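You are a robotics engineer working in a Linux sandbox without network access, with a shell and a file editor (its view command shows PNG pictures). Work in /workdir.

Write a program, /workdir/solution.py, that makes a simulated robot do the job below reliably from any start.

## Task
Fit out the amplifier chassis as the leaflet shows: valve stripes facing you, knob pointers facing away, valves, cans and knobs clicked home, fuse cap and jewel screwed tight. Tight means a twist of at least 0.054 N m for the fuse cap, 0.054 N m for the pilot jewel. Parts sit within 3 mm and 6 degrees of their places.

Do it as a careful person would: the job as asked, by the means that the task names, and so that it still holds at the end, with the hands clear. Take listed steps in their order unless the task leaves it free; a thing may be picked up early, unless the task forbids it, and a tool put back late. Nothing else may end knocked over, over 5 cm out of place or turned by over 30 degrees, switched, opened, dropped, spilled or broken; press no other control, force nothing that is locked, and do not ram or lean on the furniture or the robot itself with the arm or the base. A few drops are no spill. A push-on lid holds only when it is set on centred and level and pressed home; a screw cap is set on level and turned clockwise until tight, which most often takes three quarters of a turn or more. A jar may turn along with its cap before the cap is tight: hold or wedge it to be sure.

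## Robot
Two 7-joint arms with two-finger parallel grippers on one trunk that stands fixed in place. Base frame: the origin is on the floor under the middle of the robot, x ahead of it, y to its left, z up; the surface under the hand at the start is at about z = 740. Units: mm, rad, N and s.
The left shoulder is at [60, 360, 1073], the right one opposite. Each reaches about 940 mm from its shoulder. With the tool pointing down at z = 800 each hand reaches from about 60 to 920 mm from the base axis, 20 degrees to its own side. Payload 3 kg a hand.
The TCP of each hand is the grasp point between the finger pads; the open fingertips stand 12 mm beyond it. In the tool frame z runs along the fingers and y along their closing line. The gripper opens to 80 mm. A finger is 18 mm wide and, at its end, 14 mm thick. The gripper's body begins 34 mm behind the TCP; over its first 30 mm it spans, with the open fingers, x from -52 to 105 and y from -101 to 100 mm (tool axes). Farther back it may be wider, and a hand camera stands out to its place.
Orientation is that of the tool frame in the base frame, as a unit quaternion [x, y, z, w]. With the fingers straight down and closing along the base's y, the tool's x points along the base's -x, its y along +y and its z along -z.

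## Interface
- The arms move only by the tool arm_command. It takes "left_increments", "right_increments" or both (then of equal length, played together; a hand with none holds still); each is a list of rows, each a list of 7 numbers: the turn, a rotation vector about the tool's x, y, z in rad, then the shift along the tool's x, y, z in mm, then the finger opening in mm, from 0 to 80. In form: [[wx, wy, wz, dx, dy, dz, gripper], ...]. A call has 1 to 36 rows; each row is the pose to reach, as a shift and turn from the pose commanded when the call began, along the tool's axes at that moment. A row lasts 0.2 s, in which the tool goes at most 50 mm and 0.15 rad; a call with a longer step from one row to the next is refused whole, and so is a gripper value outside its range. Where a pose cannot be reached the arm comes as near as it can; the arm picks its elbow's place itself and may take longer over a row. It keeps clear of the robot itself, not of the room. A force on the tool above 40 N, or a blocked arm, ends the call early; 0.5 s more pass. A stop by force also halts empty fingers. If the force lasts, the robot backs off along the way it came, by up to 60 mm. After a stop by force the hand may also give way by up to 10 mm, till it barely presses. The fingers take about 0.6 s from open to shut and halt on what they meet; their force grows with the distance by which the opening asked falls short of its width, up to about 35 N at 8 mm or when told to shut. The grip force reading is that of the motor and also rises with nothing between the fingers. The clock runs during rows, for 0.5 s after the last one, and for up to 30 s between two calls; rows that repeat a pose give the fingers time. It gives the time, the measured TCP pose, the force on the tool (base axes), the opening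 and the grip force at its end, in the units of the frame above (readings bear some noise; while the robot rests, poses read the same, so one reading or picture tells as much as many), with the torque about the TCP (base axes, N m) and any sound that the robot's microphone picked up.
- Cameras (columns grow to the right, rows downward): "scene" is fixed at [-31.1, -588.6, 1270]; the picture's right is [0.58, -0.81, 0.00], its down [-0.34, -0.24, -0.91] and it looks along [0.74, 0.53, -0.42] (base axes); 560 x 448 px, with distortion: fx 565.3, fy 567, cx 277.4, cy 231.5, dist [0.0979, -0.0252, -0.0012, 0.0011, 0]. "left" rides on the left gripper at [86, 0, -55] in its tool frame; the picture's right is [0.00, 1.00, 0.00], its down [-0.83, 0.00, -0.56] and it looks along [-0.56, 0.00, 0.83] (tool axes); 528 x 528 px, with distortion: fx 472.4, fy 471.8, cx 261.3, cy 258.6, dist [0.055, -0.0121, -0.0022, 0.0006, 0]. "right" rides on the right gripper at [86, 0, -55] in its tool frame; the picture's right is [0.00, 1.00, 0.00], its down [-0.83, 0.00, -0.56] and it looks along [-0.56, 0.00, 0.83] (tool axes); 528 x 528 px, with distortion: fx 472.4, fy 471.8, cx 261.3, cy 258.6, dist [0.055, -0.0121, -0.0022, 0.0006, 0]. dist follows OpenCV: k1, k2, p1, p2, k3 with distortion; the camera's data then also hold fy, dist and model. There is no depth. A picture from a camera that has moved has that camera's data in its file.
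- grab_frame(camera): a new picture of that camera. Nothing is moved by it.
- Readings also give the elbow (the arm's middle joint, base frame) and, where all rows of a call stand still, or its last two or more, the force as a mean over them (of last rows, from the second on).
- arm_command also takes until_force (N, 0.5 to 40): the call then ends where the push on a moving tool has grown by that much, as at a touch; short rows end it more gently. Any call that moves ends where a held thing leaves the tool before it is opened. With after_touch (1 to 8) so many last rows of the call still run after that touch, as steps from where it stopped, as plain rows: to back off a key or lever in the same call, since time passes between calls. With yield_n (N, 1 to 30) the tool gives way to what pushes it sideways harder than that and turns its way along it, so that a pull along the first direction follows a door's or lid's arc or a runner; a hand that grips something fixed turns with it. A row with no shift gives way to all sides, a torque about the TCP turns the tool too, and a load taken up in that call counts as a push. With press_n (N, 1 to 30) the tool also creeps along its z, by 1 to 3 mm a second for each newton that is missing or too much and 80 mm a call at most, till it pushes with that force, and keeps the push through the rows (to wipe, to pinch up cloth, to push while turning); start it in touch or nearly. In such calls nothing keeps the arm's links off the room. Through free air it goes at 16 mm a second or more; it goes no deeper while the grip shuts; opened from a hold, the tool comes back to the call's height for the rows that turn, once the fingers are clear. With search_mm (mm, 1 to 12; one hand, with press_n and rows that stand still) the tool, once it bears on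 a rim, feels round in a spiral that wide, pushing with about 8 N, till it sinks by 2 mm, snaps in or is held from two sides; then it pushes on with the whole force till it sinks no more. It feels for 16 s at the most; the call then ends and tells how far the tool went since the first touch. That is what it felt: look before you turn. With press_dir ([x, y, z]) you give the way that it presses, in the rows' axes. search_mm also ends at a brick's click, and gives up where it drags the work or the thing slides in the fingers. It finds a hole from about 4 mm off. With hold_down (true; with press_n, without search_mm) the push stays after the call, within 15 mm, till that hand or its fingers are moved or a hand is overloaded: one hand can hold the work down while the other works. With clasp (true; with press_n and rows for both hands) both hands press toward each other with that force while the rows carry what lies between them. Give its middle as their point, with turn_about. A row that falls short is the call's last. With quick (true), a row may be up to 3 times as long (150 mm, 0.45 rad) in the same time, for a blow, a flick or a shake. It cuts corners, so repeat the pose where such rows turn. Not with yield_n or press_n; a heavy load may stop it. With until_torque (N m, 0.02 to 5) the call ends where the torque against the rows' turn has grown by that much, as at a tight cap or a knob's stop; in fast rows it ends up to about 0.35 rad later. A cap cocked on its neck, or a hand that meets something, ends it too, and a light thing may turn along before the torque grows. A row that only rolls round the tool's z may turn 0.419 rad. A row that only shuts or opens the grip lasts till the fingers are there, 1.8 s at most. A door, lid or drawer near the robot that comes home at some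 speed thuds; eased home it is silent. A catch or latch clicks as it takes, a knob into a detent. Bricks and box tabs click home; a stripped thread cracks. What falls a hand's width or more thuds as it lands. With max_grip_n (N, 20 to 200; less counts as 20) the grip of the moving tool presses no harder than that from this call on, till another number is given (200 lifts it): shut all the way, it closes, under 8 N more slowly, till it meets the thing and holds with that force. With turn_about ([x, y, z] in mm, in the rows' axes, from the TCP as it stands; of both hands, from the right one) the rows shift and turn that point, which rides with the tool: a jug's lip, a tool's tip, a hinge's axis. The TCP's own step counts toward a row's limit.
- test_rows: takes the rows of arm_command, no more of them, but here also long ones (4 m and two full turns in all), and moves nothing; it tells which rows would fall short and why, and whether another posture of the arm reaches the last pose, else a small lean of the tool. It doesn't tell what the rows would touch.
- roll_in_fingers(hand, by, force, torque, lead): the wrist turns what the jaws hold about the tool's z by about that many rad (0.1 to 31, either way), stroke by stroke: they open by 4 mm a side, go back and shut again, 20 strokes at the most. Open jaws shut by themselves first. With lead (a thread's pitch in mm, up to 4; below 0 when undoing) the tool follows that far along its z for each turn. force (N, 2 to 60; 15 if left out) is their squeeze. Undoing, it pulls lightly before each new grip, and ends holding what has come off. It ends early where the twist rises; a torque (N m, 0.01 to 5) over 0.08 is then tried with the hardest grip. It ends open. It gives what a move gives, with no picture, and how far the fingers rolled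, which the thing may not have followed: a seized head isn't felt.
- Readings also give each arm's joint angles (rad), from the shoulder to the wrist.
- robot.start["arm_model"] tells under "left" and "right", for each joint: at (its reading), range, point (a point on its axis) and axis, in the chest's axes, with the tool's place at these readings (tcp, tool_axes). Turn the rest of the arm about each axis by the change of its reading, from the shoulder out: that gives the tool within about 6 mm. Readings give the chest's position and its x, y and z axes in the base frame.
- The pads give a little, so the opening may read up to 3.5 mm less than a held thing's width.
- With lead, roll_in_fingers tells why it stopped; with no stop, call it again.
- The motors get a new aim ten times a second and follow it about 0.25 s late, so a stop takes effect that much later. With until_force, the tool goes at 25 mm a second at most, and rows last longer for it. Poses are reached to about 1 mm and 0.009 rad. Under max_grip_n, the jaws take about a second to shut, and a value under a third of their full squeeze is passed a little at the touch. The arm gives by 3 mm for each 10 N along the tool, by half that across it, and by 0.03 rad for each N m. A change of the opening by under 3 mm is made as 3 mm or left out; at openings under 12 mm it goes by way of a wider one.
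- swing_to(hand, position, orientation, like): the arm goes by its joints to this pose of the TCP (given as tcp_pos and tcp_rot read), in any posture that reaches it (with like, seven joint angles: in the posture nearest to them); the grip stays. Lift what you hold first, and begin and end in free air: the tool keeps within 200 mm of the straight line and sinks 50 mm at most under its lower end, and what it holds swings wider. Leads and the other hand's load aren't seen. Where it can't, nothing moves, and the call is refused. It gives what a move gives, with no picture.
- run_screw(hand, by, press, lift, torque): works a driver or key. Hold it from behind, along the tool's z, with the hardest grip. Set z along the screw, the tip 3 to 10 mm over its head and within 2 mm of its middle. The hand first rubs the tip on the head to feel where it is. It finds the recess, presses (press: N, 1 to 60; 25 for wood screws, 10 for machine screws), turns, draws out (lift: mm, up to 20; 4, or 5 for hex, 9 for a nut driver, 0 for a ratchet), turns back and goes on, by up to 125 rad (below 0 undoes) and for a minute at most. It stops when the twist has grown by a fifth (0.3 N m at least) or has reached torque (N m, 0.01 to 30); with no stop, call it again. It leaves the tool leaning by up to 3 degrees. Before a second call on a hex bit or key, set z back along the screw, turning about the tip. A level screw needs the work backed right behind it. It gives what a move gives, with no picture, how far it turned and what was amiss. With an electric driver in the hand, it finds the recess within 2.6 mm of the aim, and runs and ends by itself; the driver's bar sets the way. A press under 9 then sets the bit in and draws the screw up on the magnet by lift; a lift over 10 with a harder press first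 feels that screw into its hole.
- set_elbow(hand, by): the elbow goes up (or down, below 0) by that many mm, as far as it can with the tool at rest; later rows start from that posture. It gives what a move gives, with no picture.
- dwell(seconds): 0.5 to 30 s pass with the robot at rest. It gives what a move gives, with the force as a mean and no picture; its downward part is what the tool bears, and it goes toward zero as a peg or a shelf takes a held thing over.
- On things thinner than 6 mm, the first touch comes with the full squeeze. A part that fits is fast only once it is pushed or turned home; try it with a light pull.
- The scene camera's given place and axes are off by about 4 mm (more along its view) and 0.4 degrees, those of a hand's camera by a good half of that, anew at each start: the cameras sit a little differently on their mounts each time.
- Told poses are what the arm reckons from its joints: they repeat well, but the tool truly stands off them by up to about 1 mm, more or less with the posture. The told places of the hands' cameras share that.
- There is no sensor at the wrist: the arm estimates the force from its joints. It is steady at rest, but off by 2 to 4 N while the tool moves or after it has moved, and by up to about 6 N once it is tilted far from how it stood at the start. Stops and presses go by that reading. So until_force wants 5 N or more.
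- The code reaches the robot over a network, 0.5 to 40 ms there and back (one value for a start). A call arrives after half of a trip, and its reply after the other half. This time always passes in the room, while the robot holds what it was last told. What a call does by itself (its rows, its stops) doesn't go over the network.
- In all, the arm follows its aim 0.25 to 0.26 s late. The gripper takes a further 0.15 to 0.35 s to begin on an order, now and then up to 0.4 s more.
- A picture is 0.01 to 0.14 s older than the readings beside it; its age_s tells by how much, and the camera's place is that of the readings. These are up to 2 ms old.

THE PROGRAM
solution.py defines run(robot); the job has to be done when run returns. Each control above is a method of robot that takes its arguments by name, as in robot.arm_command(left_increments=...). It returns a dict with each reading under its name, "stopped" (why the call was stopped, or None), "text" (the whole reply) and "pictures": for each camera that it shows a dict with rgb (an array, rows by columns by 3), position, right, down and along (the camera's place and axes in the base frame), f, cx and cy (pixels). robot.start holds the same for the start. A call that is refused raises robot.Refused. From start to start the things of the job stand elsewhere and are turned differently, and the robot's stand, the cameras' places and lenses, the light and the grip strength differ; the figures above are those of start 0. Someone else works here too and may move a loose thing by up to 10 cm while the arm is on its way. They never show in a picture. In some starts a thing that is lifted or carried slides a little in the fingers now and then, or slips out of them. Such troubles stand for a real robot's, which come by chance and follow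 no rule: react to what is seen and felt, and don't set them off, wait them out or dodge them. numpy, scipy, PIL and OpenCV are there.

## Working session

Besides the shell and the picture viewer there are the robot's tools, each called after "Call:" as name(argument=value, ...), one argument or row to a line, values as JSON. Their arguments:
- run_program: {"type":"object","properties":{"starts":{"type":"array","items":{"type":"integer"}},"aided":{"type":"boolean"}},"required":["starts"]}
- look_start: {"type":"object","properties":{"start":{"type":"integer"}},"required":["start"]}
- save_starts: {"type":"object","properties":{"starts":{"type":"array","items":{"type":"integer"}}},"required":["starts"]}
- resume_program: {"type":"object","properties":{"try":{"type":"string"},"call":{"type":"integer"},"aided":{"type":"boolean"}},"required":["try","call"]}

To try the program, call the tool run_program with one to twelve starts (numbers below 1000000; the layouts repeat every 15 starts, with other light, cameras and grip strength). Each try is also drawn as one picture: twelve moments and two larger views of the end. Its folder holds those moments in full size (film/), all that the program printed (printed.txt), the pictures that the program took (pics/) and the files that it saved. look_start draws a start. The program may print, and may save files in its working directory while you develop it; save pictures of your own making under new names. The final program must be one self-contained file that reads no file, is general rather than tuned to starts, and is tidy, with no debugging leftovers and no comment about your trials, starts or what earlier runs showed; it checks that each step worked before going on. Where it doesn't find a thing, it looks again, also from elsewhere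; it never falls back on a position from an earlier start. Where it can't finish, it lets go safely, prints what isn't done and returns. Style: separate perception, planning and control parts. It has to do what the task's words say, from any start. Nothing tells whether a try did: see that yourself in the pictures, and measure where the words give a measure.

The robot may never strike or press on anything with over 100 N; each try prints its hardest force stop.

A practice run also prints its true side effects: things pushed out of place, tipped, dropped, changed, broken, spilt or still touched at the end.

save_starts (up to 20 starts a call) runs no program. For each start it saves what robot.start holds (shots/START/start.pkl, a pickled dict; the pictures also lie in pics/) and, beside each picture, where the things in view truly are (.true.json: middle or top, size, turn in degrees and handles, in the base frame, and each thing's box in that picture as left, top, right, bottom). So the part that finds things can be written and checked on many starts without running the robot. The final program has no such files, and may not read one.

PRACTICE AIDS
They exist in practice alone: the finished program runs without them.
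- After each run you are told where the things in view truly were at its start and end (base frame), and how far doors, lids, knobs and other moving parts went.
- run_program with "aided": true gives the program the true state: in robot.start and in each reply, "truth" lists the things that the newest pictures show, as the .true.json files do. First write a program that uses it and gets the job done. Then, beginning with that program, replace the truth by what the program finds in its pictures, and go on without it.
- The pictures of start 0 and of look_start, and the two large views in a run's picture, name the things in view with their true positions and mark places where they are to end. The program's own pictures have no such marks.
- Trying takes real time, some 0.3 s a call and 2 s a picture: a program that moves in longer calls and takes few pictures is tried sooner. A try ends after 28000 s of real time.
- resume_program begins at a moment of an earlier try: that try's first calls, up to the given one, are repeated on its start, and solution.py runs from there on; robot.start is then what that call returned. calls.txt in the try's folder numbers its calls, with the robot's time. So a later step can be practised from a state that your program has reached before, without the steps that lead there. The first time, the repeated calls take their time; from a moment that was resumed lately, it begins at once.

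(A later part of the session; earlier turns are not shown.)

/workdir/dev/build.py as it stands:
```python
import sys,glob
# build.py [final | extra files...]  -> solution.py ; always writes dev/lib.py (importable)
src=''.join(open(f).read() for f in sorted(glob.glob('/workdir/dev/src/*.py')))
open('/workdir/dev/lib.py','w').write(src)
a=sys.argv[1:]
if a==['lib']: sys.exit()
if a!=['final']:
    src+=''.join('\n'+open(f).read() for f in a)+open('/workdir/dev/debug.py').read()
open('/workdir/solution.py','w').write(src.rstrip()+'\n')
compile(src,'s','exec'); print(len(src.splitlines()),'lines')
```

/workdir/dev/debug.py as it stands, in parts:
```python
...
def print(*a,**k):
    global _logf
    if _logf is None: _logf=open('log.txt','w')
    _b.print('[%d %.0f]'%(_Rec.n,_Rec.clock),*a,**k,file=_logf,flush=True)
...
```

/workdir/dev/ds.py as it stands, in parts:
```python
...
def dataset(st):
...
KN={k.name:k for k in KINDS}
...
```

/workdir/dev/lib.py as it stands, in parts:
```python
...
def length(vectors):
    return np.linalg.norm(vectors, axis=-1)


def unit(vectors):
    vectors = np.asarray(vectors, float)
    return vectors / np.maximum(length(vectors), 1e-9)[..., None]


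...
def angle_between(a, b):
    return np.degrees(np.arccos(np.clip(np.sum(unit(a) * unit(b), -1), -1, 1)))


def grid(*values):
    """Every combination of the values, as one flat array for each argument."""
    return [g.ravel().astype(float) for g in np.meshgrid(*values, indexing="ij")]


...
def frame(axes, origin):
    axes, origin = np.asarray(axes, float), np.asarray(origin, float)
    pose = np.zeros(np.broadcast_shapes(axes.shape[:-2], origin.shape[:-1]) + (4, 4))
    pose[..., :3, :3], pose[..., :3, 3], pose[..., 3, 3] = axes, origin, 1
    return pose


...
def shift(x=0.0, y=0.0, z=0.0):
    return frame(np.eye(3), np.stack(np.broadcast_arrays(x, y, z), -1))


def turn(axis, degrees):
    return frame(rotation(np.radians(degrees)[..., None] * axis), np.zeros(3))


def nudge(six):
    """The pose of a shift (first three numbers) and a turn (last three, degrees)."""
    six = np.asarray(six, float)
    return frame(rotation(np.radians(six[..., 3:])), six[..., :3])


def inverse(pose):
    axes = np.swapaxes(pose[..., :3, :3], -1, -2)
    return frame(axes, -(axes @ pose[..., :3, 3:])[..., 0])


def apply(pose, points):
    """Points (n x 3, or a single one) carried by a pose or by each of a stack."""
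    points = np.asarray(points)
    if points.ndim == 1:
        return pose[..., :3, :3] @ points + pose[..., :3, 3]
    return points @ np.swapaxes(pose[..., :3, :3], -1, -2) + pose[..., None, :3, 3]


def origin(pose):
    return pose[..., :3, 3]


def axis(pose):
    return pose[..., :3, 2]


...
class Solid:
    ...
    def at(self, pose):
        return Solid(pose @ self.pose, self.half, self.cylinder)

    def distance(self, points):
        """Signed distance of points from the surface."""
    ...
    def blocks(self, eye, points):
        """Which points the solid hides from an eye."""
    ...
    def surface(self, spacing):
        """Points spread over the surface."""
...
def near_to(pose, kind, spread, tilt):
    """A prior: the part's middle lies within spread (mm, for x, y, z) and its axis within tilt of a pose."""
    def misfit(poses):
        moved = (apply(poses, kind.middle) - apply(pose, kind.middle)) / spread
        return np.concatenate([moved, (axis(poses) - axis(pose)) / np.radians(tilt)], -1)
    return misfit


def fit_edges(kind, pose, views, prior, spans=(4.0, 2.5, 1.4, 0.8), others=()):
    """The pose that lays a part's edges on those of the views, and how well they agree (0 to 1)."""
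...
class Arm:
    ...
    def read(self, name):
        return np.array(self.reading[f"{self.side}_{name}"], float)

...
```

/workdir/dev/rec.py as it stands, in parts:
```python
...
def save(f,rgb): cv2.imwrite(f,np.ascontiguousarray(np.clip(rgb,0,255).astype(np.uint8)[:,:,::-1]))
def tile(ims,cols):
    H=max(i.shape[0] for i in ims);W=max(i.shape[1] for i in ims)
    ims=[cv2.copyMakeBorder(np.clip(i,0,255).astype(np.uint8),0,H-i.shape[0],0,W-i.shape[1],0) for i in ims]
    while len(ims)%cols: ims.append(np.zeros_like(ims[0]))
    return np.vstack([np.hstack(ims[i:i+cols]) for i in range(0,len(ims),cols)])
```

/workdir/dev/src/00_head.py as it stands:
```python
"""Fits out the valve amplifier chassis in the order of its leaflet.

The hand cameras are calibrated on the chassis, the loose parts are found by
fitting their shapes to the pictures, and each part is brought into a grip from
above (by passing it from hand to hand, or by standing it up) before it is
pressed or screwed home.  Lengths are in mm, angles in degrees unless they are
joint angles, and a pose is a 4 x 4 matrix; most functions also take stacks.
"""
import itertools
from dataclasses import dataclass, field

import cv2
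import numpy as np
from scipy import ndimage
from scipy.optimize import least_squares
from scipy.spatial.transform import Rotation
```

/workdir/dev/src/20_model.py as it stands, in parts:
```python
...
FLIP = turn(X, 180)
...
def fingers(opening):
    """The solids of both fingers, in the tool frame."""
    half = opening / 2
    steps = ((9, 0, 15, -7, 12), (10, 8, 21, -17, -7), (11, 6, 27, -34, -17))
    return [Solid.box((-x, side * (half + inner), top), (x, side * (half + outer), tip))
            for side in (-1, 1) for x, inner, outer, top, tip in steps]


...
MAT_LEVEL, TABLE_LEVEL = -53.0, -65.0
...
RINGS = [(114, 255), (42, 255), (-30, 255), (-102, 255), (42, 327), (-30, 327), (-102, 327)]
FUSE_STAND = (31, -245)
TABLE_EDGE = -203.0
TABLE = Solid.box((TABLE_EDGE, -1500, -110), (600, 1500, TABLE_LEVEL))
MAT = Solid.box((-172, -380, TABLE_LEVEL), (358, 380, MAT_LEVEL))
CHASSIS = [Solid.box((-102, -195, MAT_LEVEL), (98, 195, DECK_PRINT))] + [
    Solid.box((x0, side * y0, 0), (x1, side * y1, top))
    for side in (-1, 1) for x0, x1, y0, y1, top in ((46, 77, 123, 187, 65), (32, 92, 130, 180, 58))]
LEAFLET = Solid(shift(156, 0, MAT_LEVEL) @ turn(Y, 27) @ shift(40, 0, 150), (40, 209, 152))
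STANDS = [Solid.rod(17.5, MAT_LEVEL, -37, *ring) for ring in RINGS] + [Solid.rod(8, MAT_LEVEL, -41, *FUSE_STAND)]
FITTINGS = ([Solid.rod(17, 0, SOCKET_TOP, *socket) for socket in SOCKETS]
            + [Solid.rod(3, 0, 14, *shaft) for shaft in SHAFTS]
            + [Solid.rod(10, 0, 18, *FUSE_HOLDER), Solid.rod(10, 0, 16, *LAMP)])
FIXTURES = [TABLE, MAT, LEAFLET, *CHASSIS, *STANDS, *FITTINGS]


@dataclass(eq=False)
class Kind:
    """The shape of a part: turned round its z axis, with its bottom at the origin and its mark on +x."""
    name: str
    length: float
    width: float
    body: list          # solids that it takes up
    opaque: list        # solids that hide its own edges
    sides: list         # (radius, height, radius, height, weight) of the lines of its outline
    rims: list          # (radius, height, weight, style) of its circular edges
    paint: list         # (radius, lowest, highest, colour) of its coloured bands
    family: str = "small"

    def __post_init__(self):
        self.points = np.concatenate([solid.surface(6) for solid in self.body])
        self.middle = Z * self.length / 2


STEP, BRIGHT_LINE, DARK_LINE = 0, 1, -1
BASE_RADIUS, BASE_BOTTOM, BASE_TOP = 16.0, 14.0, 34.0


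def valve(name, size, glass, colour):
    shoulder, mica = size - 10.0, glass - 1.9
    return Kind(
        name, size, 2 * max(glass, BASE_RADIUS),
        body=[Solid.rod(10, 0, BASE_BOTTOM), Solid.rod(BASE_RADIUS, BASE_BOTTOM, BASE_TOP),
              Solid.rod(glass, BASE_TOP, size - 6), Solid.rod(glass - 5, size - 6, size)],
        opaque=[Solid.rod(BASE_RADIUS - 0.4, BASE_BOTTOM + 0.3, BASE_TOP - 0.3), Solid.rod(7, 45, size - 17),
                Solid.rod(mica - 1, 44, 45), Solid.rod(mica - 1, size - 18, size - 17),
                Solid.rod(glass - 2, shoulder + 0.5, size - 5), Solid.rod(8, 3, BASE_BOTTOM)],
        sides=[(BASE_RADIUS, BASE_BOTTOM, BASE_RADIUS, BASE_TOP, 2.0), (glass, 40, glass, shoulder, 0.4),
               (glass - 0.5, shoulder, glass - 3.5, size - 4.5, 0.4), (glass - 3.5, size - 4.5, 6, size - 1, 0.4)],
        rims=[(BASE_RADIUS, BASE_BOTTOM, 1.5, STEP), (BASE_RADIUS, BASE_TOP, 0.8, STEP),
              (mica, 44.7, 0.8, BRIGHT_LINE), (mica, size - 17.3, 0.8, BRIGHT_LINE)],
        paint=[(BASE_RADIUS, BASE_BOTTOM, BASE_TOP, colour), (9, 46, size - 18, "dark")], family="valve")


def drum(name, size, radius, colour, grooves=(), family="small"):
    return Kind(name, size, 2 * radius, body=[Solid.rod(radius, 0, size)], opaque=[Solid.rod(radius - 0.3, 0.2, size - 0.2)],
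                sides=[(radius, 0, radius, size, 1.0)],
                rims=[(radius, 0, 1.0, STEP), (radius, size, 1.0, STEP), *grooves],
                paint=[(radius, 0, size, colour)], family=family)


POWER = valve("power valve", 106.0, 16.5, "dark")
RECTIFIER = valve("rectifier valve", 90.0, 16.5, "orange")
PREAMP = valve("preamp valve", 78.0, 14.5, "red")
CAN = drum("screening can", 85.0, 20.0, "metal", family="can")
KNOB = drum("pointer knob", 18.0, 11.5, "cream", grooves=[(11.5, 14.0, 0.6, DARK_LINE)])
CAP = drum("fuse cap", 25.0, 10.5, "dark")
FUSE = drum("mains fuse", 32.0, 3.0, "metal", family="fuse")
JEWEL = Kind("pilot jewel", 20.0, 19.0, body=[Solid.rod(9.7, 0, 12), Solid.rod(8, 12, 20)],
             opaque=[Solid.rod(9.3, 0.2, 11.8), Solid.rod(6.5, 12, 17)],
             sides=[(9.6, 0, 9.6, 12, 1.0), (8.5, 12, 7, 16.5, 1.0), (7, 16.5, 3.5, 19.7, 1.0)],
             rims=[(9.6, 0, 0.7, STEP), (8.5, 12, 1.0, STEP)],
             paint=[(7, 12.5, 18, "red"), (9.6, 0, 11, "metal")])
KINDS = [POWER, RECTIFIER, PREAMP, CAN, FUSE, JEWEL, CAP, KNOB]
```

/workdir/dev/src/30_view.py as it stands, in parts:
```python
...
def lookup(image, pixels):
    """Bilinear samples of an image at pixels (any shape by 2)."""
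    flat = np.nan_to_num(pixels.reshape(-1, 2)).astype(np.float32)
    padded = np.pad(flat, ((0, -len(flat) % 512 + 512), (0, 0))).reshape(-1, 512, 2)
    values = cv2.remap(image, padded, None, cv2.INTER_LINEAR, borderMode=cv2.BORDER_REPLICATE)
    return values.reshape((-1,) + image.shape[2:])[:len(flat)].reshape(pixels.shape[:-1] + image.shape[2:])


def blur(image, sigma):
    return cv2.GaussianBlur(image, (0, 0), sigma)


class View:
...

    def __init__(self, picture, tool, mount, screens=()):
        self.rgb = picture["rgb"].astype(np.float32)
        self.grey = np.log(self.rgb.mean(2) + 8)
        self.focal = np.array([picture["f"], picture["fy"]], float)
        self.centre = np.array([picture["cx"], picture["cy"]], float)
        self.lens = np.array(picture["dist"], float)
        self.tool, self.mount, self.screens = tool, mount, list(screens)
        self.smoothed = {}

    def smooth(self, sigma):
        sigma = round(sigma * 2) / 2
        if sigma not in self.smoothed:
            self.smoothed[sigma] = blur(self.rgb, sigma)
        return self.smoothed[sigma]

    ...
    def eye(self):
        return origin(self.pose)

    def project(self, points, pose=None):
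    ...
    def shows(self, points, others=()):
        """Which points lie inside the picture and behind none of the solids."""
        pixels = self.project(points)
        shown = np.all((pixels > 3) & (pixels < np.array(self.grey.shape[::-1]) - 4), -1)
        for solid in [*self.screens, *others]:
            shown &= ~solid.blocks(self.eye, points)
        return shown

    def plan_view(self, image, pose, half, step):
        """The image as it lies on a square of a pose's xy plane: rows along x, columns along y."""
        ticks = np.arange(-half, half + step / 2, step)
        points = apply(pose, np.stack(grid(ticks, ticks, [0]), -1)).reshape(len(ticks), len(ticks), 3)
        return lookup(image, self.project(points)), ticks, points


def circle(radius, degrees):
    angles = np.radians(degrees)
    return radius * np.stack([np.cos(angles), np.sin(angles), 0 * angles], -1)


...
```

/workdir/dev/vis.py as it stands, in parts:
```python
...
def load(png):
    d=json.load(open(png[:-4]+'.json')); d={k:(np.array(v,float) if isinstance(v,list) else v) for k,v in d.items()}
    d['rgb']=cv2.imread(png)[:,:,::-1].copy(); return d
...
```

View /workdir/tmp/m.png

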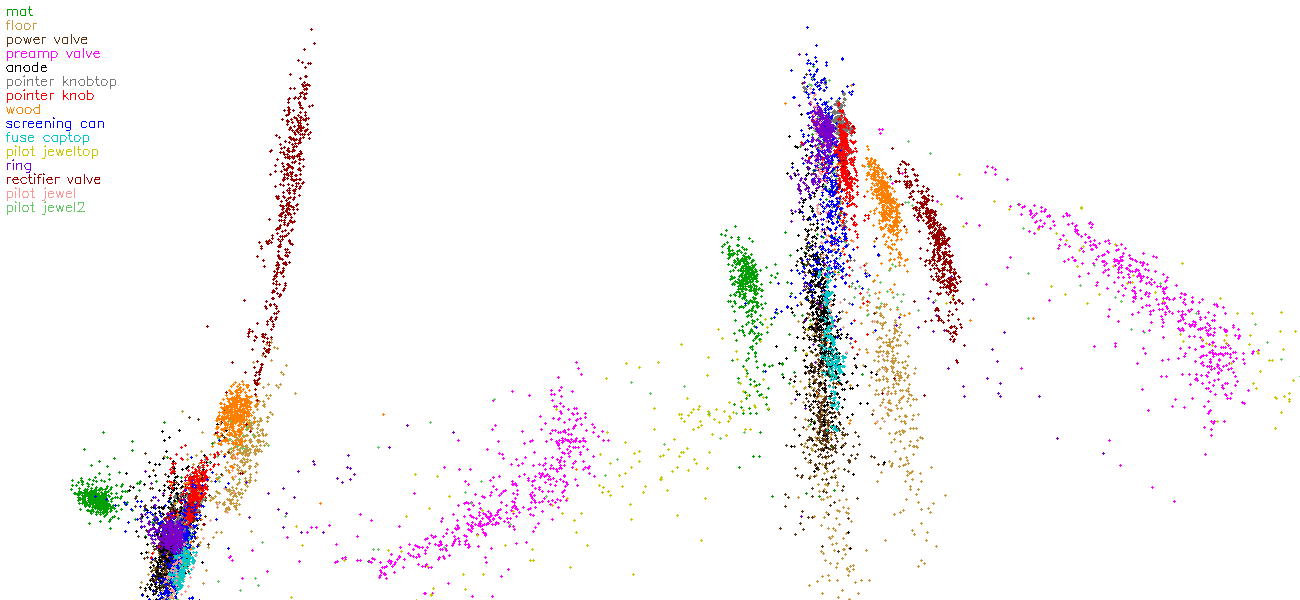

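```bash
cd /workdir/dev; python3 - <<'E'
import re
s=open('src/20_model.py').read()
s=s.replace('''    paint: list         # (radius, lowest, highest, colour) of its coloured bands
''','''    paint: list         # (radius, lowest, highest, colour, radius outside of it) of its coloured bands
''')
s=s.replace('''        paint=[(BASE_RADIUS, BASE_BOTTOM, BASE_TOP, colour), (9, 46, size - 18, "dark")], family="valve")''',
'''        paint=[(BASE_RADIUS, BASE_BOTTOM, BASE_TOP, colour, BASE_RADIUS), (glass - 5, 46, size - 2, "grey", glass)],
        family="valve")''')
s=s.replace('''paint=[(radius, 0, size, colour)], family=family)''','''paint=[(radius, 0, size, colour, radius)], family=family)''')
s=s.replace('''paint=[(7, 12.5, 18, "red"), (9.6, 0, 11, "metal")])''','''paint=[(8, 12, 19, "red", 8.5), (9.6, 0, 12, "grey", 9.6)])''')
s=s.replace('''FIXTURES = [TABLE, MAT, LEAFLET, *CHASSIS, *STANDS, *FITTINGS]
''','''FIXTURES = [TABLE, MAT, LEAFLET, *CHASSIS, *STANDS, *FITTINGS]
SUPPORTS = [TABLE, MAT, CHASSIS[0]]


def ground_level(points):
    """The height of the table, the mat or the deck under some points."""
    levels = [np.where(np.all(abs(points - origin(s.pose))[..., :2] < s.half[:2], -1), origin(s.pose)[2] + s.half[2], TABLE_LEVEL)
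              for s in SUPPORTS]
    return np.max(levels, 0)
''')
s=s.replace('''        self.middle = Z * self.length / 2
''','''        self.middle = Z * self.length / 2
        self.profile = np.array([(s.half[0], origin(s.pose)[2] + f * s.half[2]) for s in self.body for f in (-1, 0, 1)])

    def lowest_line(self, poses):
        """Points along the underside of the part."""
        down = unit(axis(poses) * axis(poses)[..., 2:] - Z)
        return (origin(poses)[..., None, :] + self.profile[:, 1:] * axis(poses)[..., None, :]
                + self.profile[:, :1] * down[..., None, :])
''')
open('src/20_model.py','w').write(s)

s=open('src/30_view.py').read()
s=s.replace('''    def __init__(self, picture, tool, mount, screens=()):
''','''    def __init__(self, picture, tool, mount, screens=(), mat_tone=None):
''')
s=s.replace('''        self.smoothed = {}
''','''        self.smoothed, self.mat_tone = {}, mat_tone
''')
s=s.replace('''    def plan_view(''','''    def covered_by(self, solids, grow=0):
        """A mask of the pixels on which the solids lie."""
        mask = np.zeros(self.grey.shape, np.uint8)
        for solid in solids:
            points = solid.surface(max(solid.half.max() / 10, 4))
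            points = points[(points - self.eye) @ axis(self.pose) > 15]
            if len(points) > 2:
                cv2.fillConvexPoly(mask, cv2.convexHull(np.round(self.project(points)).astype(np.int32)), 1)
        return cv2.dilate(mask, np.ones((2 * grow + 1,) * 2)) > 0

    @cached_property
    def tones(self):
        """For each pixel: log brightness, red against green, and green against blue."""
        red, green, blue = np.moveaxis(np.log(self.smooth(1.0) + 4), 2, 0)
        return np.stack([(red + green + blue) / 3, red - green, green - blue], 2)

    def plan_view(''')
open('src/30_view.py','w').write(s)
s=open('src/00_head.py').read()
s=s.replace("from dataclasses import dataclass, field\n","from dataclasses import dataclass, field\nfrom functools import cached_property\n")
open('src/00_head.py','w').write(s)
E
cat > src/34_find.py <<'E'


# =============================================================================
# Perception: finding loose parts
# =============================================================================

# Middles and spreads of tones, measured from the tone of the mat.
COLOURS = {
    "mat": ((-0.1, 0.0, 0.0), (0.6, 0.045, 0.05)),
    "wood": ((0.25, 0.38, 0.19), (0.45, 0.05, 0.06)),
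    "floor": ((-0.7, 0.39, 0.05), (0.6, 0.055, 0.1)),
    "dark": ((-0.55, 0.21, -0.12), (0.4, 0.045, 0.07)),
    "grey": ((-0.1, 0.21, -0.1), (0.7, 0.05, 0.09)),
    "metal": ((0.5, 0.21, -0.12), (0.4, 0.045, 0.08)),
    "cream": ((0.65, 0.26, 0.0), (0.25, 0.035, 0.045)),
    "orange": ((0.2, 0.53, 0.68), (0.4, 0.07, 0.17)),
    "red": ((-0.2, 1.3, 0.03), (0.5, 0.3, 0.17)),
}


def measure_mat_tone(views):
    """The tone that one camera gives to the mat."""
    points = np.stack(grid(np.arange(-165, 150, 6), np.arange(-375, 376, 6), [MAT_LEVEL]), -1)
    tones = np.concatenate([lookup(view.tones, view.project(points[view.shows(points, CHASSIS)])) for view in views])
    green = tones[tones[:, 1] < np.percentile(tones[:, 1], 20) + 0.08]
    return np.median(green, 0)


class Colours:
    """How strongly each pixel of a view speaks for (1) or against (-1) each colour of a part."""

    def __init__(self, view, fixed, hands):
        self.view = view
        tones = view.tones - view.mat_tone.astype(np.float32)
        on_mat = length(tones[..., 1:]) < 0.05
        if on_mat.mean() > 0.03:
            tones[..., 0] -= np.clip(np.percentile(tones[on_mat, 0], 60), -0.4, 0.4)
        likely = {name: np.exp(-0.5 * np.sum(((tones - np.float32(middle)) / np.float32(spread)) ** 2, 2))
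                  for name, (middle, spread) in COLOURS.items()}
        self.ground = likely["mat"] + likely["wood"] + likely["floor"]
        self.open = cv2.copyMakeBorder((~view.covered_by(hands, 4))[2:-2, 2:-2].astype(np.float32), 2, 2, 2, 2, cv2.BORDER_CONSTANT)
        self.fixed = view.covered_by(fixed, 2)
        self.evidence = {}
        for name in ("dark", "grey", "metal", "cream", "orange", "red"):
            rival = self.ground + 0.02 + {"cream": 0.5 * likely["grey"], "dark": 0.2 * likely["metal"],
                                          "metal": 0.2 * likely["dark"]}.get(name, 0)
            evidence = (likely[name] - rival) / (likely[name] + rival)
            neutral = self.fixed & (evidence > 0) & (name not in ("orange", "red"))
            self.evidence[name] = np.where(neutral, 0, evidence) * self.open


def silhouette(kind, poses, eye):
    """Patches of points on and just round a part, for a stack of poses: (colour, points, weights)."""
    along, sight = axis(poses), unit(eye - apply(poses, kind.middle))
    side = unit(np.cross(along, sight) + 1e-6)
    front = np.cross(side, along)
    cosine, sine = np.sum(along * sight, 1)[:, None], np.sum(front * sight, 1)[:, None]
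    facing, gap_outside = np.where(cosine > 0, 1.0, -1.0), 2.5

    def points(heights, across, forward):
        heights, across, forward = np.broadcast_arrays(heights, across, forward + 0 * sine)
        return (origin(poses)[:, None] + heights[..., None] * along[:, None] + across[..., None] * side[:, None]
                + forward[..., None] * front[:, None])

    patches, arc = [], np.radians([-56, -18, 18, 56])
    for radius, low, high, colour, outer in kind.paint:
        stations = np.linspace(low + 2, high - 2, int((high - low) / 14) + 2)
        heights, angles = grid(stations, arc)
        area = 2 * outer * min(high - low, 25) * sine
        patches.append((colour, points(heights, radius * np.sin(angles), radius * np.cos(angles)), area))
        heights, signs = grid(stations, [-1, 1])
        patches.append((colour, points(heights, signs * (outer + gap_outside), 0.0), -0.45 * area))
    for sign, band in ((1, max(kind.paint, key=lambda b: b[2])), (-1, min(kind.paint, key=lambda b: b[1]))):
        radius, low, high, colour, outer = band
        end, disc = (high if sign > 0 else low), circle(0.7 * radius, np.arange(30, 360, 60))
        patches.append((colour, points(end, disc[:, 0], disc[:, 1]), 3 * radius ** 2 * np.maximum(sign * cosine, 0)))
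        beyond = (kind.length if sign > 0 else 0) + sign * gap_outside * sine
        reach = outer + gap_outside * abs(cosine)
        rim = points(beyond, reach * np.sin(arc), -sign * facing * reach * np.cos(arc))
        patches.append((colour, rim, -0.7 * outer ** 2 + 0 * sine))
    return patches


def colour_score(kind, poses, colours):
    """How well the colours of the views agree with each pose (-1 to 1), and how many views show it."""
    total, seen = np.zeros(len(poses)), np.zeros(len(poses))
    for colour in colours:
        view = colour.view
        near = np.all(abs(view.project(apply(poses, kind.middle)) - view.centre) < view.centre + 20, 1)
        if not near.any():
            continue
        agree = shown = whole = 0
        for name, points, weight in silhouette(kind, poses[near], view.eye):
            pixels, weight = view.project(points), weight[:, 0]
            agree = agree + weight * lookup(colour.evidence[name], pixels).mean(1)
            shown = shown + abs(weight) * lookup(colour.open, pixels).mean(1)
            whole = whole + abs(weight)
        clear = ~np.any([solid.blocks(view.eye, apply(poses[near], kind.middle) + 8 * Z) for solid in CHASSIS], 0)
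        total[near] += clear * agree / whole
        seen[near] += clear * shown / whole
    return total / (seen + 0.25), seen


def support_gap(kind, poses):
    """How far a part floats above (or sinks into) what it could lie on."""
    points = kind.lowest_line(poses)
    return np.min([solid.distance(points).min(-1) for solid in SUPPORTS], 0)


def set_on_ground(kind, poses):
    points = kind.lowest_line(poses)
    return shift(z=(ground_level(points) - points[..., 2]).max(-1)) @ poses


def colour_peaks(kind, colours, most):
    """Places where the views show a patch of the colour of a part's first band."""
    radius, low, high, name, _ = kind.paint[0]
    found = []
    for colour in colours:
        under = shift(*(colour.view.eye + axis(colour.view.pose) * (MAT_LEVEL - colour.view.eye[2]) / axis(colour.view.pose)[2]))
        patch, _, points = colour.view.plan_view(colour.evidence[name], shift(z=radius) @ under, 260, 2.0)
        size = min(radius, high - low) / 2.0
        inner = blur(patch, 0.5 * size)
        merit = inner - 0.5 * blur(patch, 1.5 * size)
        peaks = (merit == cv2.dilate(merit, np.ones((7, 7)))) & (inner > 0.0)
        peaks &= (points[..., 0] > TABLE_EDGE - 60) & (points[..., 0] < 300) & (abs(points[..., 1]) < 600)
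        rays = points[peaks] - colour.view.eye
        level = ground_level(points[peaks]) + radius
        found += list(zip(merit[peaks], colour.view.eye + rays * ((level - colour.view.eye[2]) / rays[:, 2])[:, None]))
    places = []
    for _, place in sorted(found, key=lambda peak: -peak[0]):
        if all(length(place - other) > 9 for other in places) and len(places) < most:
            places.append(place)
    return np.reshape(places, (-1, 3))


def first_guesses(kind, colours):
    """Poses of a part lying, leaning or standing at the peaks of its colour, or standing in a holder."""
    places = colour_peaks(kind, colours, 90 if kind.paint[0][3] == "dark" else 30)
    small = kind.family == "small"
    headings, tilts = grid(np.arange(0, 360, 30 if small else 15), (90, 42) if small else (90,))
    if kind.family != "valve":
        headings, tilts = np.r_[headings, 0], np.r_[tilts, 0]
    turned = turn(Z, headings) @ turn(Y, tilts) @ shift(z=-np.mean(kind.paint[0][1:3]))
    poses = set_on_ground(kind, (shift(*places.T)[:, None] @ turned).reshape(-1, 4, 4))
    return np.concatenate([poses, holder_poses(kind)])


def holder_poses(kind):
    holders = {"valve": RINGS, "fuse": [FUSE_STAND]}.get(kind.family, [])
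    return np.reshape([shift(x, y, MAT_LEVEL + 1) for x, y in holders], (-1, 4, 4))


def distinct(kind, poses, scores, most, apart):
    """Indices of the best poses whose ends lie some way apart."""
    ends, chosen = apply(poses, np.array([0 * Z, kind.length * Z])), []
    for i in np.argsort(-scores):
        if not chosen or length(ends[chosen] - ends[i]).max(1).min() > apart:
            chosen.append(i)
            if len(chosen) == most:
                break
    return chosen


def climb(kind, poses, colours, random):
    """Moves each pose to where the colours agree best with it."""
    def merit(candidates):
        floating = support_gap(kind, candidates)
        return colour_score(kind, candidates, colours)[0] - 0.06 * np.tanh(abs(floating) / 4) - 0.01 * np.maximum(-floating, 0)

    centre, tries = shift(*kind.middle), 16
    lever = np.degrees(2 / max(kind.length, kind.width))
    for size in (4, 4, 3, 3, 2, 2, 1.5, 1, 1):
        steps = random.normal(size=(len(poses), tries, 6)) * size * [1, 1, 0.6, lever, lever, lever]
        steps *= random.random(steps.shape) < 0.55
        steps[:, 0] = 0
        moved = poses[:, None] @ centre
        moved = frame(nudge(steps)[..., :3, :3] @ moved[..., :3, :3], origin(moved) + steps[..., :3]) @ inverse(centre)
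        scores = merit(moved.reshape(-1, 4, 4)).reshape(len(poses), tries)
        poses = moved[np.arange(len(poses)), scores.argmax(1)]
    return poses, scores.max(1)


def resting(kind, pose):
    """A prior: the part stays near a pose, and most likely touches what it lies on."""
    loose = near_to(pose, kind, np.array([6.0, 6.0, 4.0]), 12.0)
    return lambda poses: np.c_[loose(poses), 7 * np.tanh(support_gap(kind, poses) / 2.5)]


def upended(kind, pose):
    return pose @ shift(z=kind.length) @ FLIP


@dataclass(eq=False)
class Sighting:
    kind: Kind
    pose: np.ndarray
    colour: float
    edges: float
    seen: float

    @property
    def score(self):
        return 0.5 * self.colour + self.edges


def best_views(views, point, most):
    views = [view for view in views if view.shows(point[None])[0]]
    return sorted(views, key=lambda view: length(view.eye - point))[:most]


def settle(kind, pose, colours, spans=(3.5, 2.0, 1.2, 0.8)):
    """Fits a part's edges, starting from a pose, and rates the result."""
    views = best_views([colour.view for colour in colours], apply(pose, kind.middle) + 8 * Z, 3)
    pose, edges = fit_edges(kind, pose, views, resting(kind, pose), spans)
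    colour, seen = colour_score(kind, pose[None], colours)
    return Sighting(kind, pose, colour[0], edges, seen[0])


def sight_kind(kind, colours, expected, count):
    """Candidates for the parts of one kind, starting also from the poses where some are expected."""
    poses = first_guesses(kind, colours)
    if len(poses):
        scores = colour_score(kind, poses, colours)[0]
        poses = poses[distinct(kind, poses, scores, 12 * count + 12, 10)]
        poses, scores = climb(kind, poses, colours, np.random.default_rng(0))
        poses = [poses[i] for i in distinct(kind, poses, scores, 3 * count + 3, 8) if scores[i] > 0.15]
    if kind is POWER:
        poses = [*poses, *[upended(kind, pose) for pose in poses if axis(pose)[2] < 0.7]]
    if kind.family == "small":
        poses = [*poses, *[set_on_ground(kind, shift(*apply(pose, kind.middle) - kind.middle)) for pose in poses]]
    return [settle(kind, pose, colours) for pose in [*poses, *expected]]


def overlap(a, b):
    """How deep two parts would reach into each other."""
    spine = apply(a.pose, np.linspace(0.15, 0.85, 7)[:, None] * Z * a.kind.length)
    return a.kind.width / 2 - min(solid.at(b.pose).distance(spine).min() for solid in b.kind.body)


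def choose_sightings(sightings, counts, least):
    """The best sightings that do not share their room, no more of each kind than there are."""
    chosen = []
    for sighting in sorted(sightings, key=lambda s: -s.score - 0.08 * (s.kind in (PREAMP, RECTIFIER)) - s.kind.length / 1000):
        if (sighting.score > least and sum(c.kind is sighting.kind for c in chosen) < counts[sighting.kind]
                and all(max(overlap(sighting, c), overlap(c, sighting)) < 11 for c in chosen)):
            chosen.append(sighting)
    return chosen
E
cat >> ds.py <<'E'
COUNTS={POWER:4,RECTIFIER:1,PREAMP:2,CAN:2,KNOB:4,CAP:1,JEWEL:1,FUSE:1}
def colours_of(V):
    for side in ('left','right'):
        vs=[v for v in V if v.side==side]
        if vs:
            t=measure_mat_tone(vs)
            for v in vs: v.mat_tone=t
    return [Colours(v,[LEAFLET,*CHASSIS,*STANDS],[f.at(v.tool) for f in fingers(80)]) for v in V]
E
cat > t_det.py <<'E'
from ds import *
import sys,time
for st in map(int,sys.argv[1:]):
    C,V,T=dataset(st); V=[v for v in V if not v.close]; t0=time.time(); cols=colours_of(V); t1=time.time()
    S=[]
    for k,n in COUNTS.items(): S+=sight_kind(k,cols,[],n)
    ch=choose_sightings(S,COUNTS,0.3); L=pickle.load(open(f'../tmp/lab{st}.pkl','rb')); out=[]; used=set()
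    for n,p,s,t,_ in L:
        k=KN[n]; m=[c for c in ch if c.kind is k and length(apply(c.pose,k.middle)-t['c'])<12]
        if not m:
            b=[c for c in S if c.kind is k and length(apply(c.pose,k.middle)-t['c'])<12]
            out.append('MISS %s %s t%d %s'%(n,t['c'].round(),t['tilt'],[(round(c.colour,2),round(c.edges,2)) for c in b][:2])); continue
        c=m[0]; used.add(id(c)); e=apply(c.pose,k.middle)-t['c']; a=angle_between(axis(c.pose),axis(p))
        if k in (CAN,KNOB,CAP,FUSE): a=min(a,180-a)
        if length(e)>3 or a>8 or c.score<0.55: out.append('%s %s t%d e%s a%.0f c%.2f e%.2f'%(n,t['c'].round(),t['tilt'],e.round(1),a,c.colour,c.edges))
    for c in ch:
        if id(c) not in used: out.append('EXTRA %s %s c%.2f e%.2f'%(c.kind.name,apply(c.pose,c.kind.middle).round(),c.colour,c.edges))
    more=choose_sightings(S,{k:9 for k in KINDS},0.3)
    out.append('rivals '+' '.join('%s%s%.2f/%.2f'%(c.kind.name[:7],apply(c.pose,c.kind.middle)[:2].astype(int),c.colour,c.edges) for c in [c for c in more if c not in ch][:2]))
    print(st,'%.1f %.1f'%(t1-t0,time.time()-t1),'\n   '.join(out),flush=True)
    pickle.dump([(c.kind.name,c.pose,c.colour,c.edges) for c in ch],open(f'../tmp/det{st}.pkl','wb'))
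E
python3 build.py lib; export OMP_NUM_THREADS=1; python3 t_det.py 0 1 2 3 4 5 > ../tmp/a.txt & python3 t_det.py 6 7 8 9 10 11 > ../tmp/b.txt; wait; cat ../tmp/a.txt ../tmp/b.txt
```

```text
0 1.4 9.1 MISS mains fuse [  30. -245.  -37.] t0 []
   MISS power valve [ 45. 414. -49.] t91 []
   power valve [114. 255.   2.] t0 e[-0.4  1.4 -1.4] a2 c0.39 e0.28
   screening can [ 135. -285.  -33.] t90 e[10.   4.   5.1] a8 c0.50 e0.23
   screening can [ 121. -395.  -36.] t78 e[ 2.3 -4.5  3.3] a11 c0.43 e0.18
   pointer knob [ -35. -271.  -44.] t0 e[1.8 0.  0.4] a0 c-0.01 e0.49
   pointer knob [   2. -344.  -44.] t0 e[2.  0.2 0.2] a2 c0.02 e0.51
   MISS fuse cap [  -5. -221.  -41.] t0 []
   EXTRA mains fuse [ 285. -207.  -49.] c0.50 e0.32
   EXTRA power valve [-292. -274.  -48.] c0.47 e0.17
   EXTRA fuse cap [ 13. 420. -49.] c0.58 e0.20
   rivals mains f[ 275 -210]0.53/0.29 mains f[277 207]0.49/0.30
1 1.5 9.4 power valve [-145.   33.  -38.] t90 e[-0.6  3.6  1.7] a179 c0.56 e0.24
   power valve [114. 255.   1.] t0 e[-1.9  0.7 -1.1] a3 c0.40 e0.29
   rectifier valve [ 93. 399. -50.] t92 e[5.9 0.3 1.2] a4 c0.41 e0.28
   MISS screening can [-162. -269.  -34.] t90 [(np.float64(0.49), np.float64(0.13))]
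   pointer knob [  76. -351.  -45.] t0 e[-3.1 -1.4  0.7] a9 c0.59 e0.36
   pointer knob [-143. -343.  -45.] t0 e[-3.2 -0.9  1.5] a14 c0.63 e0.46
   pointer knob [-165. -394.  -57.] t0 e[-4.3 -1.3  3.3] a16 c0.66 e0.37
   pointer knob [ 203. -348.  -45.] t0 e[-1.7 -3.1  3.4] a14 c0.59 e0.51
   MISS fuse cap [ -27. -264.  -42.] t0 []
   pilot jewel [  75. -307.  -44.] t0 e[-2.3 -1.5  1.3] a1 c0.68 e0.43
   MISS mains fuse [  31. -245.  -38.] t0 []
   screening can [  90. -257.  -34.] t90 e[-0.1 -7.8  5.6] a9 c0.45 e0.21
   EXTRA mains fuse [-153.  -10.  -37.] c0.43 e0.41
   EXTRA screening can [-155. -277.   -7.] c0.58 e0.18
   rivals mains f[-154 -291]0.46/0.33 power v[-288  283]0.49/0.20
2 1.0 9.5 MISS mains fuse [  31. -246.  -37.] t0 []
   power valve [  3. 319. -37.] t90 e[-0.9 -1.3  0.9] a0 c0.45 e0.27
   power valve [107. 216. -37.] t91 e[ 3.  -0.2  1.3] a2 c0.56 e0.21
   screening can [ 149. -255.  -33.] t90 e[3.1 0.9 1.3] a17 c0.60 e0.35
   MISS screening can [ -17. -397.  -37.] t101 []
   MISS pointer knob [-191. -121.  -54.] t86 []
   EXTRA pilot jewel [ 190. -333.  -42.] c0.67 e0.65
   EXTRA mains fuse [ 267. -211.  -37.] c0.54 e0.29
   EXTRA screening can [  -9. -391.  -22.] c0.44 e0.16
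   rivals mains f[ 281 -207]0.49/0.31 mains f[279 207]0.48/0.30
3 1.0 8.8 MISS mains fuse [  33. -244.  -37.] t0 []
   power valve [  2. 350. -37.] t90 e[ 2.1 -6.2  0.8] a6 c0.51 e0.22
   power valve [-145.  180.  -37.] t90 e[-2.8  2.1  2.3] a176 c0.50 e0.27
   power valve [114. 256.   2.] t0 e[ 0.1 -2.  -1.5] a2 c0.44 e0.25
   rectifier valve [ 99. 400. -49.] t92 e[ 3.9 -2.4  1.2] a7 c0.39 e0.25
   MISS screening can [ 206. -267.  -33.] t90 []
   screening can [-166. -258.  -33.] t90 e[-1.9 -1.2 -0.3] a13 c0.52 e0.15
   EXTRA pilot jewel [ -41. -226.  -41.] c0.57 e0.46
   EXTRA mains fuse [ 189. -306.  -37.] c0.50 e0.28
   EXTRA screening can [ 191. -287.   -8.] c0.51 e0.17
   rivals fuse ca[  5 316]0.53/0.30 mains f[ 205 -307]0.44/0.29
4 1.1 10.4 MISS mains fuse [  30. -245.  -37.] t0 []
   MISS power valve [-218.  267.  -49.] t90 []
   power valve [-102.  500.  -49.] t90 e[-0.2  4.1  2.9] a7 c0.41 e0.18
   preamp valve [-189.  176.  -43.] t73 e[-0.9 -0.8  2. ] a14 c0.59 e0.26
   rectifier valve [-179.  210.  -39.] t108 e[-3.8  0.6  1.7] a15 c0.41 e0.26
   screening can [ 111. -423.  -44.] t90 e[10.2 -3.3 -0.6] a4 c0.50 e0.17
   pointer knob [-159. -341.  -44.] t0 e[-0.1 -1.   2.5] a11 c0.70 e0.36
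   pointer knob [  52. -416.  -54.] t86 e[ 0.6 -1.4  2.4] a10 c0.60 e0.39
   MISS fuse cap [-137. -110.  -41.] t0 []
   EXTRA mains fuse [ 285. -207.  -48.] c0.54 e0.31
   EXTRA pilot jewel [-183. -273.  -55.] c0.38 e0.39
   EXTRA power valve [-273. -287.  -46.] c0.43 e0.23
   rivals mains f[280 207]0.47/0.30 mains f[ 135 -302]0.52/0.26
5 1.2 8.6 MISS mains fuse [  31. -245.  -37.] t0 []
   power valve [ 77. 364. -37.] t91 e[-0.4 -4.9  3.6] a174 c0.37 e0.33
   MISS power valve [-11. 444. -49.] t90 []
   preamp valve [ 44. 255. -12.] t0 e[ 0.4 -2.9 -1.3] a2 c0.52 e0.36
   MISS screening can [ 200. -275.  -33.] t90 [(np.float64(0.36), np.float64(0.1)), (np.float64(0.36), np.float64(0.13))]
   pointer knob [-141. -394.  -56.] t0 e[ 1.1 -1.9  2.2] a12 c0.58 e0.43
   MISS pointer knob [ 175. -353.  -44.] t0 []
   EXTRA pilot jewel [  32. -274.  -42.] c0.73 e0.60
   EXTRA mains fuse [ 181. -345.  -37.] c0.57 e0.32
   EXTRA screening can [ 181. -259.   -9.] c0.55 e0.14
   EXTRA power valve [-257. -306.  -60.] c0.33 e0.22
   rivals pilot j[-105 -473]0.57/0.36 mains f[283 206]0.50/0.31
6 1.4 9.0 MISS mains fuse [  30. -245.  -37.] t0 []
   power valve [-15. 214. -37.] t91 e[-0.5 -0.8  0.2] a0 c0.38 e0.28
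   power valve [-153.  169.  -37.] t90 e[ 0.3 -6.5  0.1] a176 c0.62 e0.23
   MISS power valve [ 11. 429. -49.] t90 [(np.float64(0.36), np.float64(0.23)), (np.float64(0.35), np.float64(0.17))]
   power valve [115. 254.   2.] t0 e[-0.2  1.  -2. ] a3 c0.38 e0.25
   MISS preamp valve [-181.   24.  -41.] t115 [(np.float64(0.45), np.float64(0.24)), (np.float64(0.42), np.float64(0.26))]
   MISS screening can [ -59. -409.  -40.] t97 []
   MISS pointer knob [  40. -338.  -44.] t0 []
   pointer knob [-185.  -27.  -51.] t42 e[ 1.8 -2.1 -4.8] a48 c0.52 e0.25
   MISS fuse cap [-157. -175.  -41.] t0 []
   MISS pilot jewel [  89. -420.  -55.] t90 []
   EXTRA preamp valve [-113. -436.  -47.] c0.49 e0.24
   EXTRA mains fuse [ 276. -210.  -37.] c0.54 e0.30
   EXTRA power valve [-255. -117.  -52.] c0.41 e0.22
   EXTRA fuse cap [-21. 427. -50.] c0.52 e0.24
   EXTRA pilot jewel [-106. -473.  -53.] c0.41 e0.28
   rivals preamp [-183   20]0.42/0.26 mains f[276 210]0.51/0.31
7 1.1 9.7 MISS mains fuse [  31. -246.  -36.] t0 []
   power valve [-151.  184.  -36.] t91 e[3.1 2.  4.5] a10 c0.53 e0.23
   power valve [151. 253. -36.] t90 e[-1.6 -0.5  0.6] a1 c0.49 e0.28
   MISS screening can [ 193. -277.  -32.] t90 []
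   pointer knob [ 132. -394.  -50.] t39 e[ 0.5  1.2 -4. ] a35 c0.60 e0.28
   MISS pilot jewel [-158. -359.  -42.] t0 []
   EXTRA screening can [ 172. -281.  -10.] c0.50 e0.29
   EXTRA mains fuse [ 281. -207.  -48.] c0.50 e0.31
   EXTRA pilot jewel [-106. -472.  -52.] c0.52 e0.30
   rivals preamp [-132 -438]0.34/0.28 mains f[ 273 -207]0.46/0.33
8 0.8 9.1 MISS mains fuse [  31. -245.  -38.] t0 []
   power valve [-62. 369. -38.] t91 e[-3.4 -1.8  2.4] a5 c0.50 e0.28
   power valve [-156.  216.  -38.] t89 e[-0.1  0.7  0.2] a4 c0.42 e0.27
   power valve [ 11. 343. -38.] t90 e[-1.6 -3.9  1.4] a1 c0.55 e0.25
   power valve [106. 288. -38.] t90 e[2.2 0.  3.7] a4 c0.50 e0.24
   preamp valve [-108.  419.  -50.] t92 e[-1.3 -1.4  0.5] a4 c0.53 e0.23
   preamp valve [ 43. 255. -13.] t0 e[-0.7 -2.6 -0.4] a9 c0.53 e0.28
   screening can [   0. -387.  -34.] t90 e[ 2.9 -2.  -0.6] a3 c0.46 e0.26
   MISS pilot jewel [-159. -149.  -44.] t0 []
   screening can [ 173. -271.  -34.] t90 e[2.2 2.7 1.8] a1 c0.51 e0.27
   EXTRA mains fuse [-191.   72.  -49.] c0.44 e0.32
   EXTRA pilot jewel [-103. -472.  -52.] c0.55 e0.27
   rivals mains f[ 286 -207]0.51/0.28 preamp [-134 -440]0.40/0.21
9 0.9 8.1 MISS mains fuse [  32. -245.  -37.] t0 []
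   MISS power valve [-144.   76.  -37.] t91 [(np.float64(0.52), np.float64(0.31)), (np.float64(0.43), np.float64(0.22))]
   power valve [-159.  205.  -37.] t91 e[ 0.5 -0.6  0.6] a2 c0.48 e0.29
   power valve [ 54. 418. -49.] t90 e[-1.3 -2.7  0.1] a5 c0.45 e0.21
   power valve [164. 255. -37.] t91 e[ 1.3 -2.1  0.5] a1 c0.48 e0.27
   MISS screening can [ 175. -290.  -33.] t90 []
   pointer knob [-184. -317.  -51.] t40 e[-2.3 -0.  -0.3] a75 c0.56 e0.37
   EXTRA mains fuse [-125.   97.  -37.] c0.49 e0.47
   EXTRA screening can [ 152. -284.   -9.] c0.54 e0.20
   EXTRA power valve [-253.  -35.  -55.] c0.52 e0.18
   rivals mains f[-167   33]0.46/0.41 pilot j[-107 -473]0.53/0.35
10 1.0 9.5 MISS mains fuse [  32. -244.  -36.] t0 []
   power valve [-161.  209.  -36.] t89 e[-0.8 -2.2  1.3] a2 c0.54 e0.26
   power valve [-34. 219. -36.] t90 e[-0.3 -1.9 -0.1] a3 c0.41 e0.25
   power valve [188. 255. -36.] t91 e[-0.6 -4.6  1.1] a177 c0.30 e0.36
   preamp valve [ 41. 256. -11.] t0 e[ 0.9 -2.  -2.5] a3 c0.54 e0.33
   rectifier valve [-137.  474.  -48.] t90 e[2.9 0.5 0.2] a3 c0.40 e0.27
   MISS screening can [ 137. -267.  -32.] t90 []
   screening can [-134. -377.  -32.] t90 e[-0.6  1.8 -0.9] a4 c0.51 e0.26
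   EXTRA mains fuse [-181. -394.  -61.] c0.39 e0.27
   EXTRA screening can [ 127. -279.  -10.] c0.43 e0.14
   rivals preamp [-131 -478]0.32/0.23 pilot j[-103 -451]0.46/0.27
11 1.0 8.5 MISS mains fuse [  31. -245.  -38.] t0 []
   power valve [-171.    3.  -38.] t89 e[-0.3 -1.1 -1.7] a171 c0.32 e0.39
   power valve [ 81. 402. -50.] t90 e[-1.4  0.8  2. ] a5 c0.33 e0.38
   power valve [145. 285. -38.] t90 e[ 0.1 -3.1  1.5] a2 c0.56 e0.28
   MISS screening can [ 108. -239.  -34.] t90 []
   screening can [ -68. -378.  -34.] t90 e[-1.7  0.9  3.3] a6 c0.43 e0.18
   pointer knob [ 149. -395.  -55.] t86 e[-0.5 -0.7  2.9] a1 c0.46 e0.40
   MISS pointer knob [-167.  -62.  -45.] t0 []
   MISS pointer knob [-149. -219.  -45.] t0 []
   pointer knob [-193. -354.  -55.] t86 e[-2.   0.9  3.1] a10 c0.53 e0.49
   pilot jewel [ -18. -335.  -44.] t0 e[-0.5  0.   2.1] a11 c0.69 e0.53
   EXTRA mains fuse [ 288. -207.  -50.] c0.53 e0.32
   rivals mains f[274 211]0.53/0.30 power v[-281    5]0.54/0.20
```

```bash
cd /workdir/dev; rm -f ../tmp/m.png; cat > t_ev.py <<'E'
from ds import *
import sys
ims=[]
for a in sys.argv[1:]:
    st,i=map(int,a.split(':'))
    C,V,T=dataset(st); V=[v for v in V if not v.close]; c=colours_of(V)[i]; e=c.evidence
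    f=lambda *n:np.stack([127+127*e[k] for k in n],2)
    ims+=[c.view.rgb,f('metal','cream','dark'),np.stack([127+127*np.maximum(e['red'],e['orange']),127+127*e['grey'],255*np.clip(c.ground,0,1)],2)]
save('../tmp/m.png',tile(ims,3))
E
python3 t_ev.py 0:2 6:6 3:3
```

```text
(no output)
```

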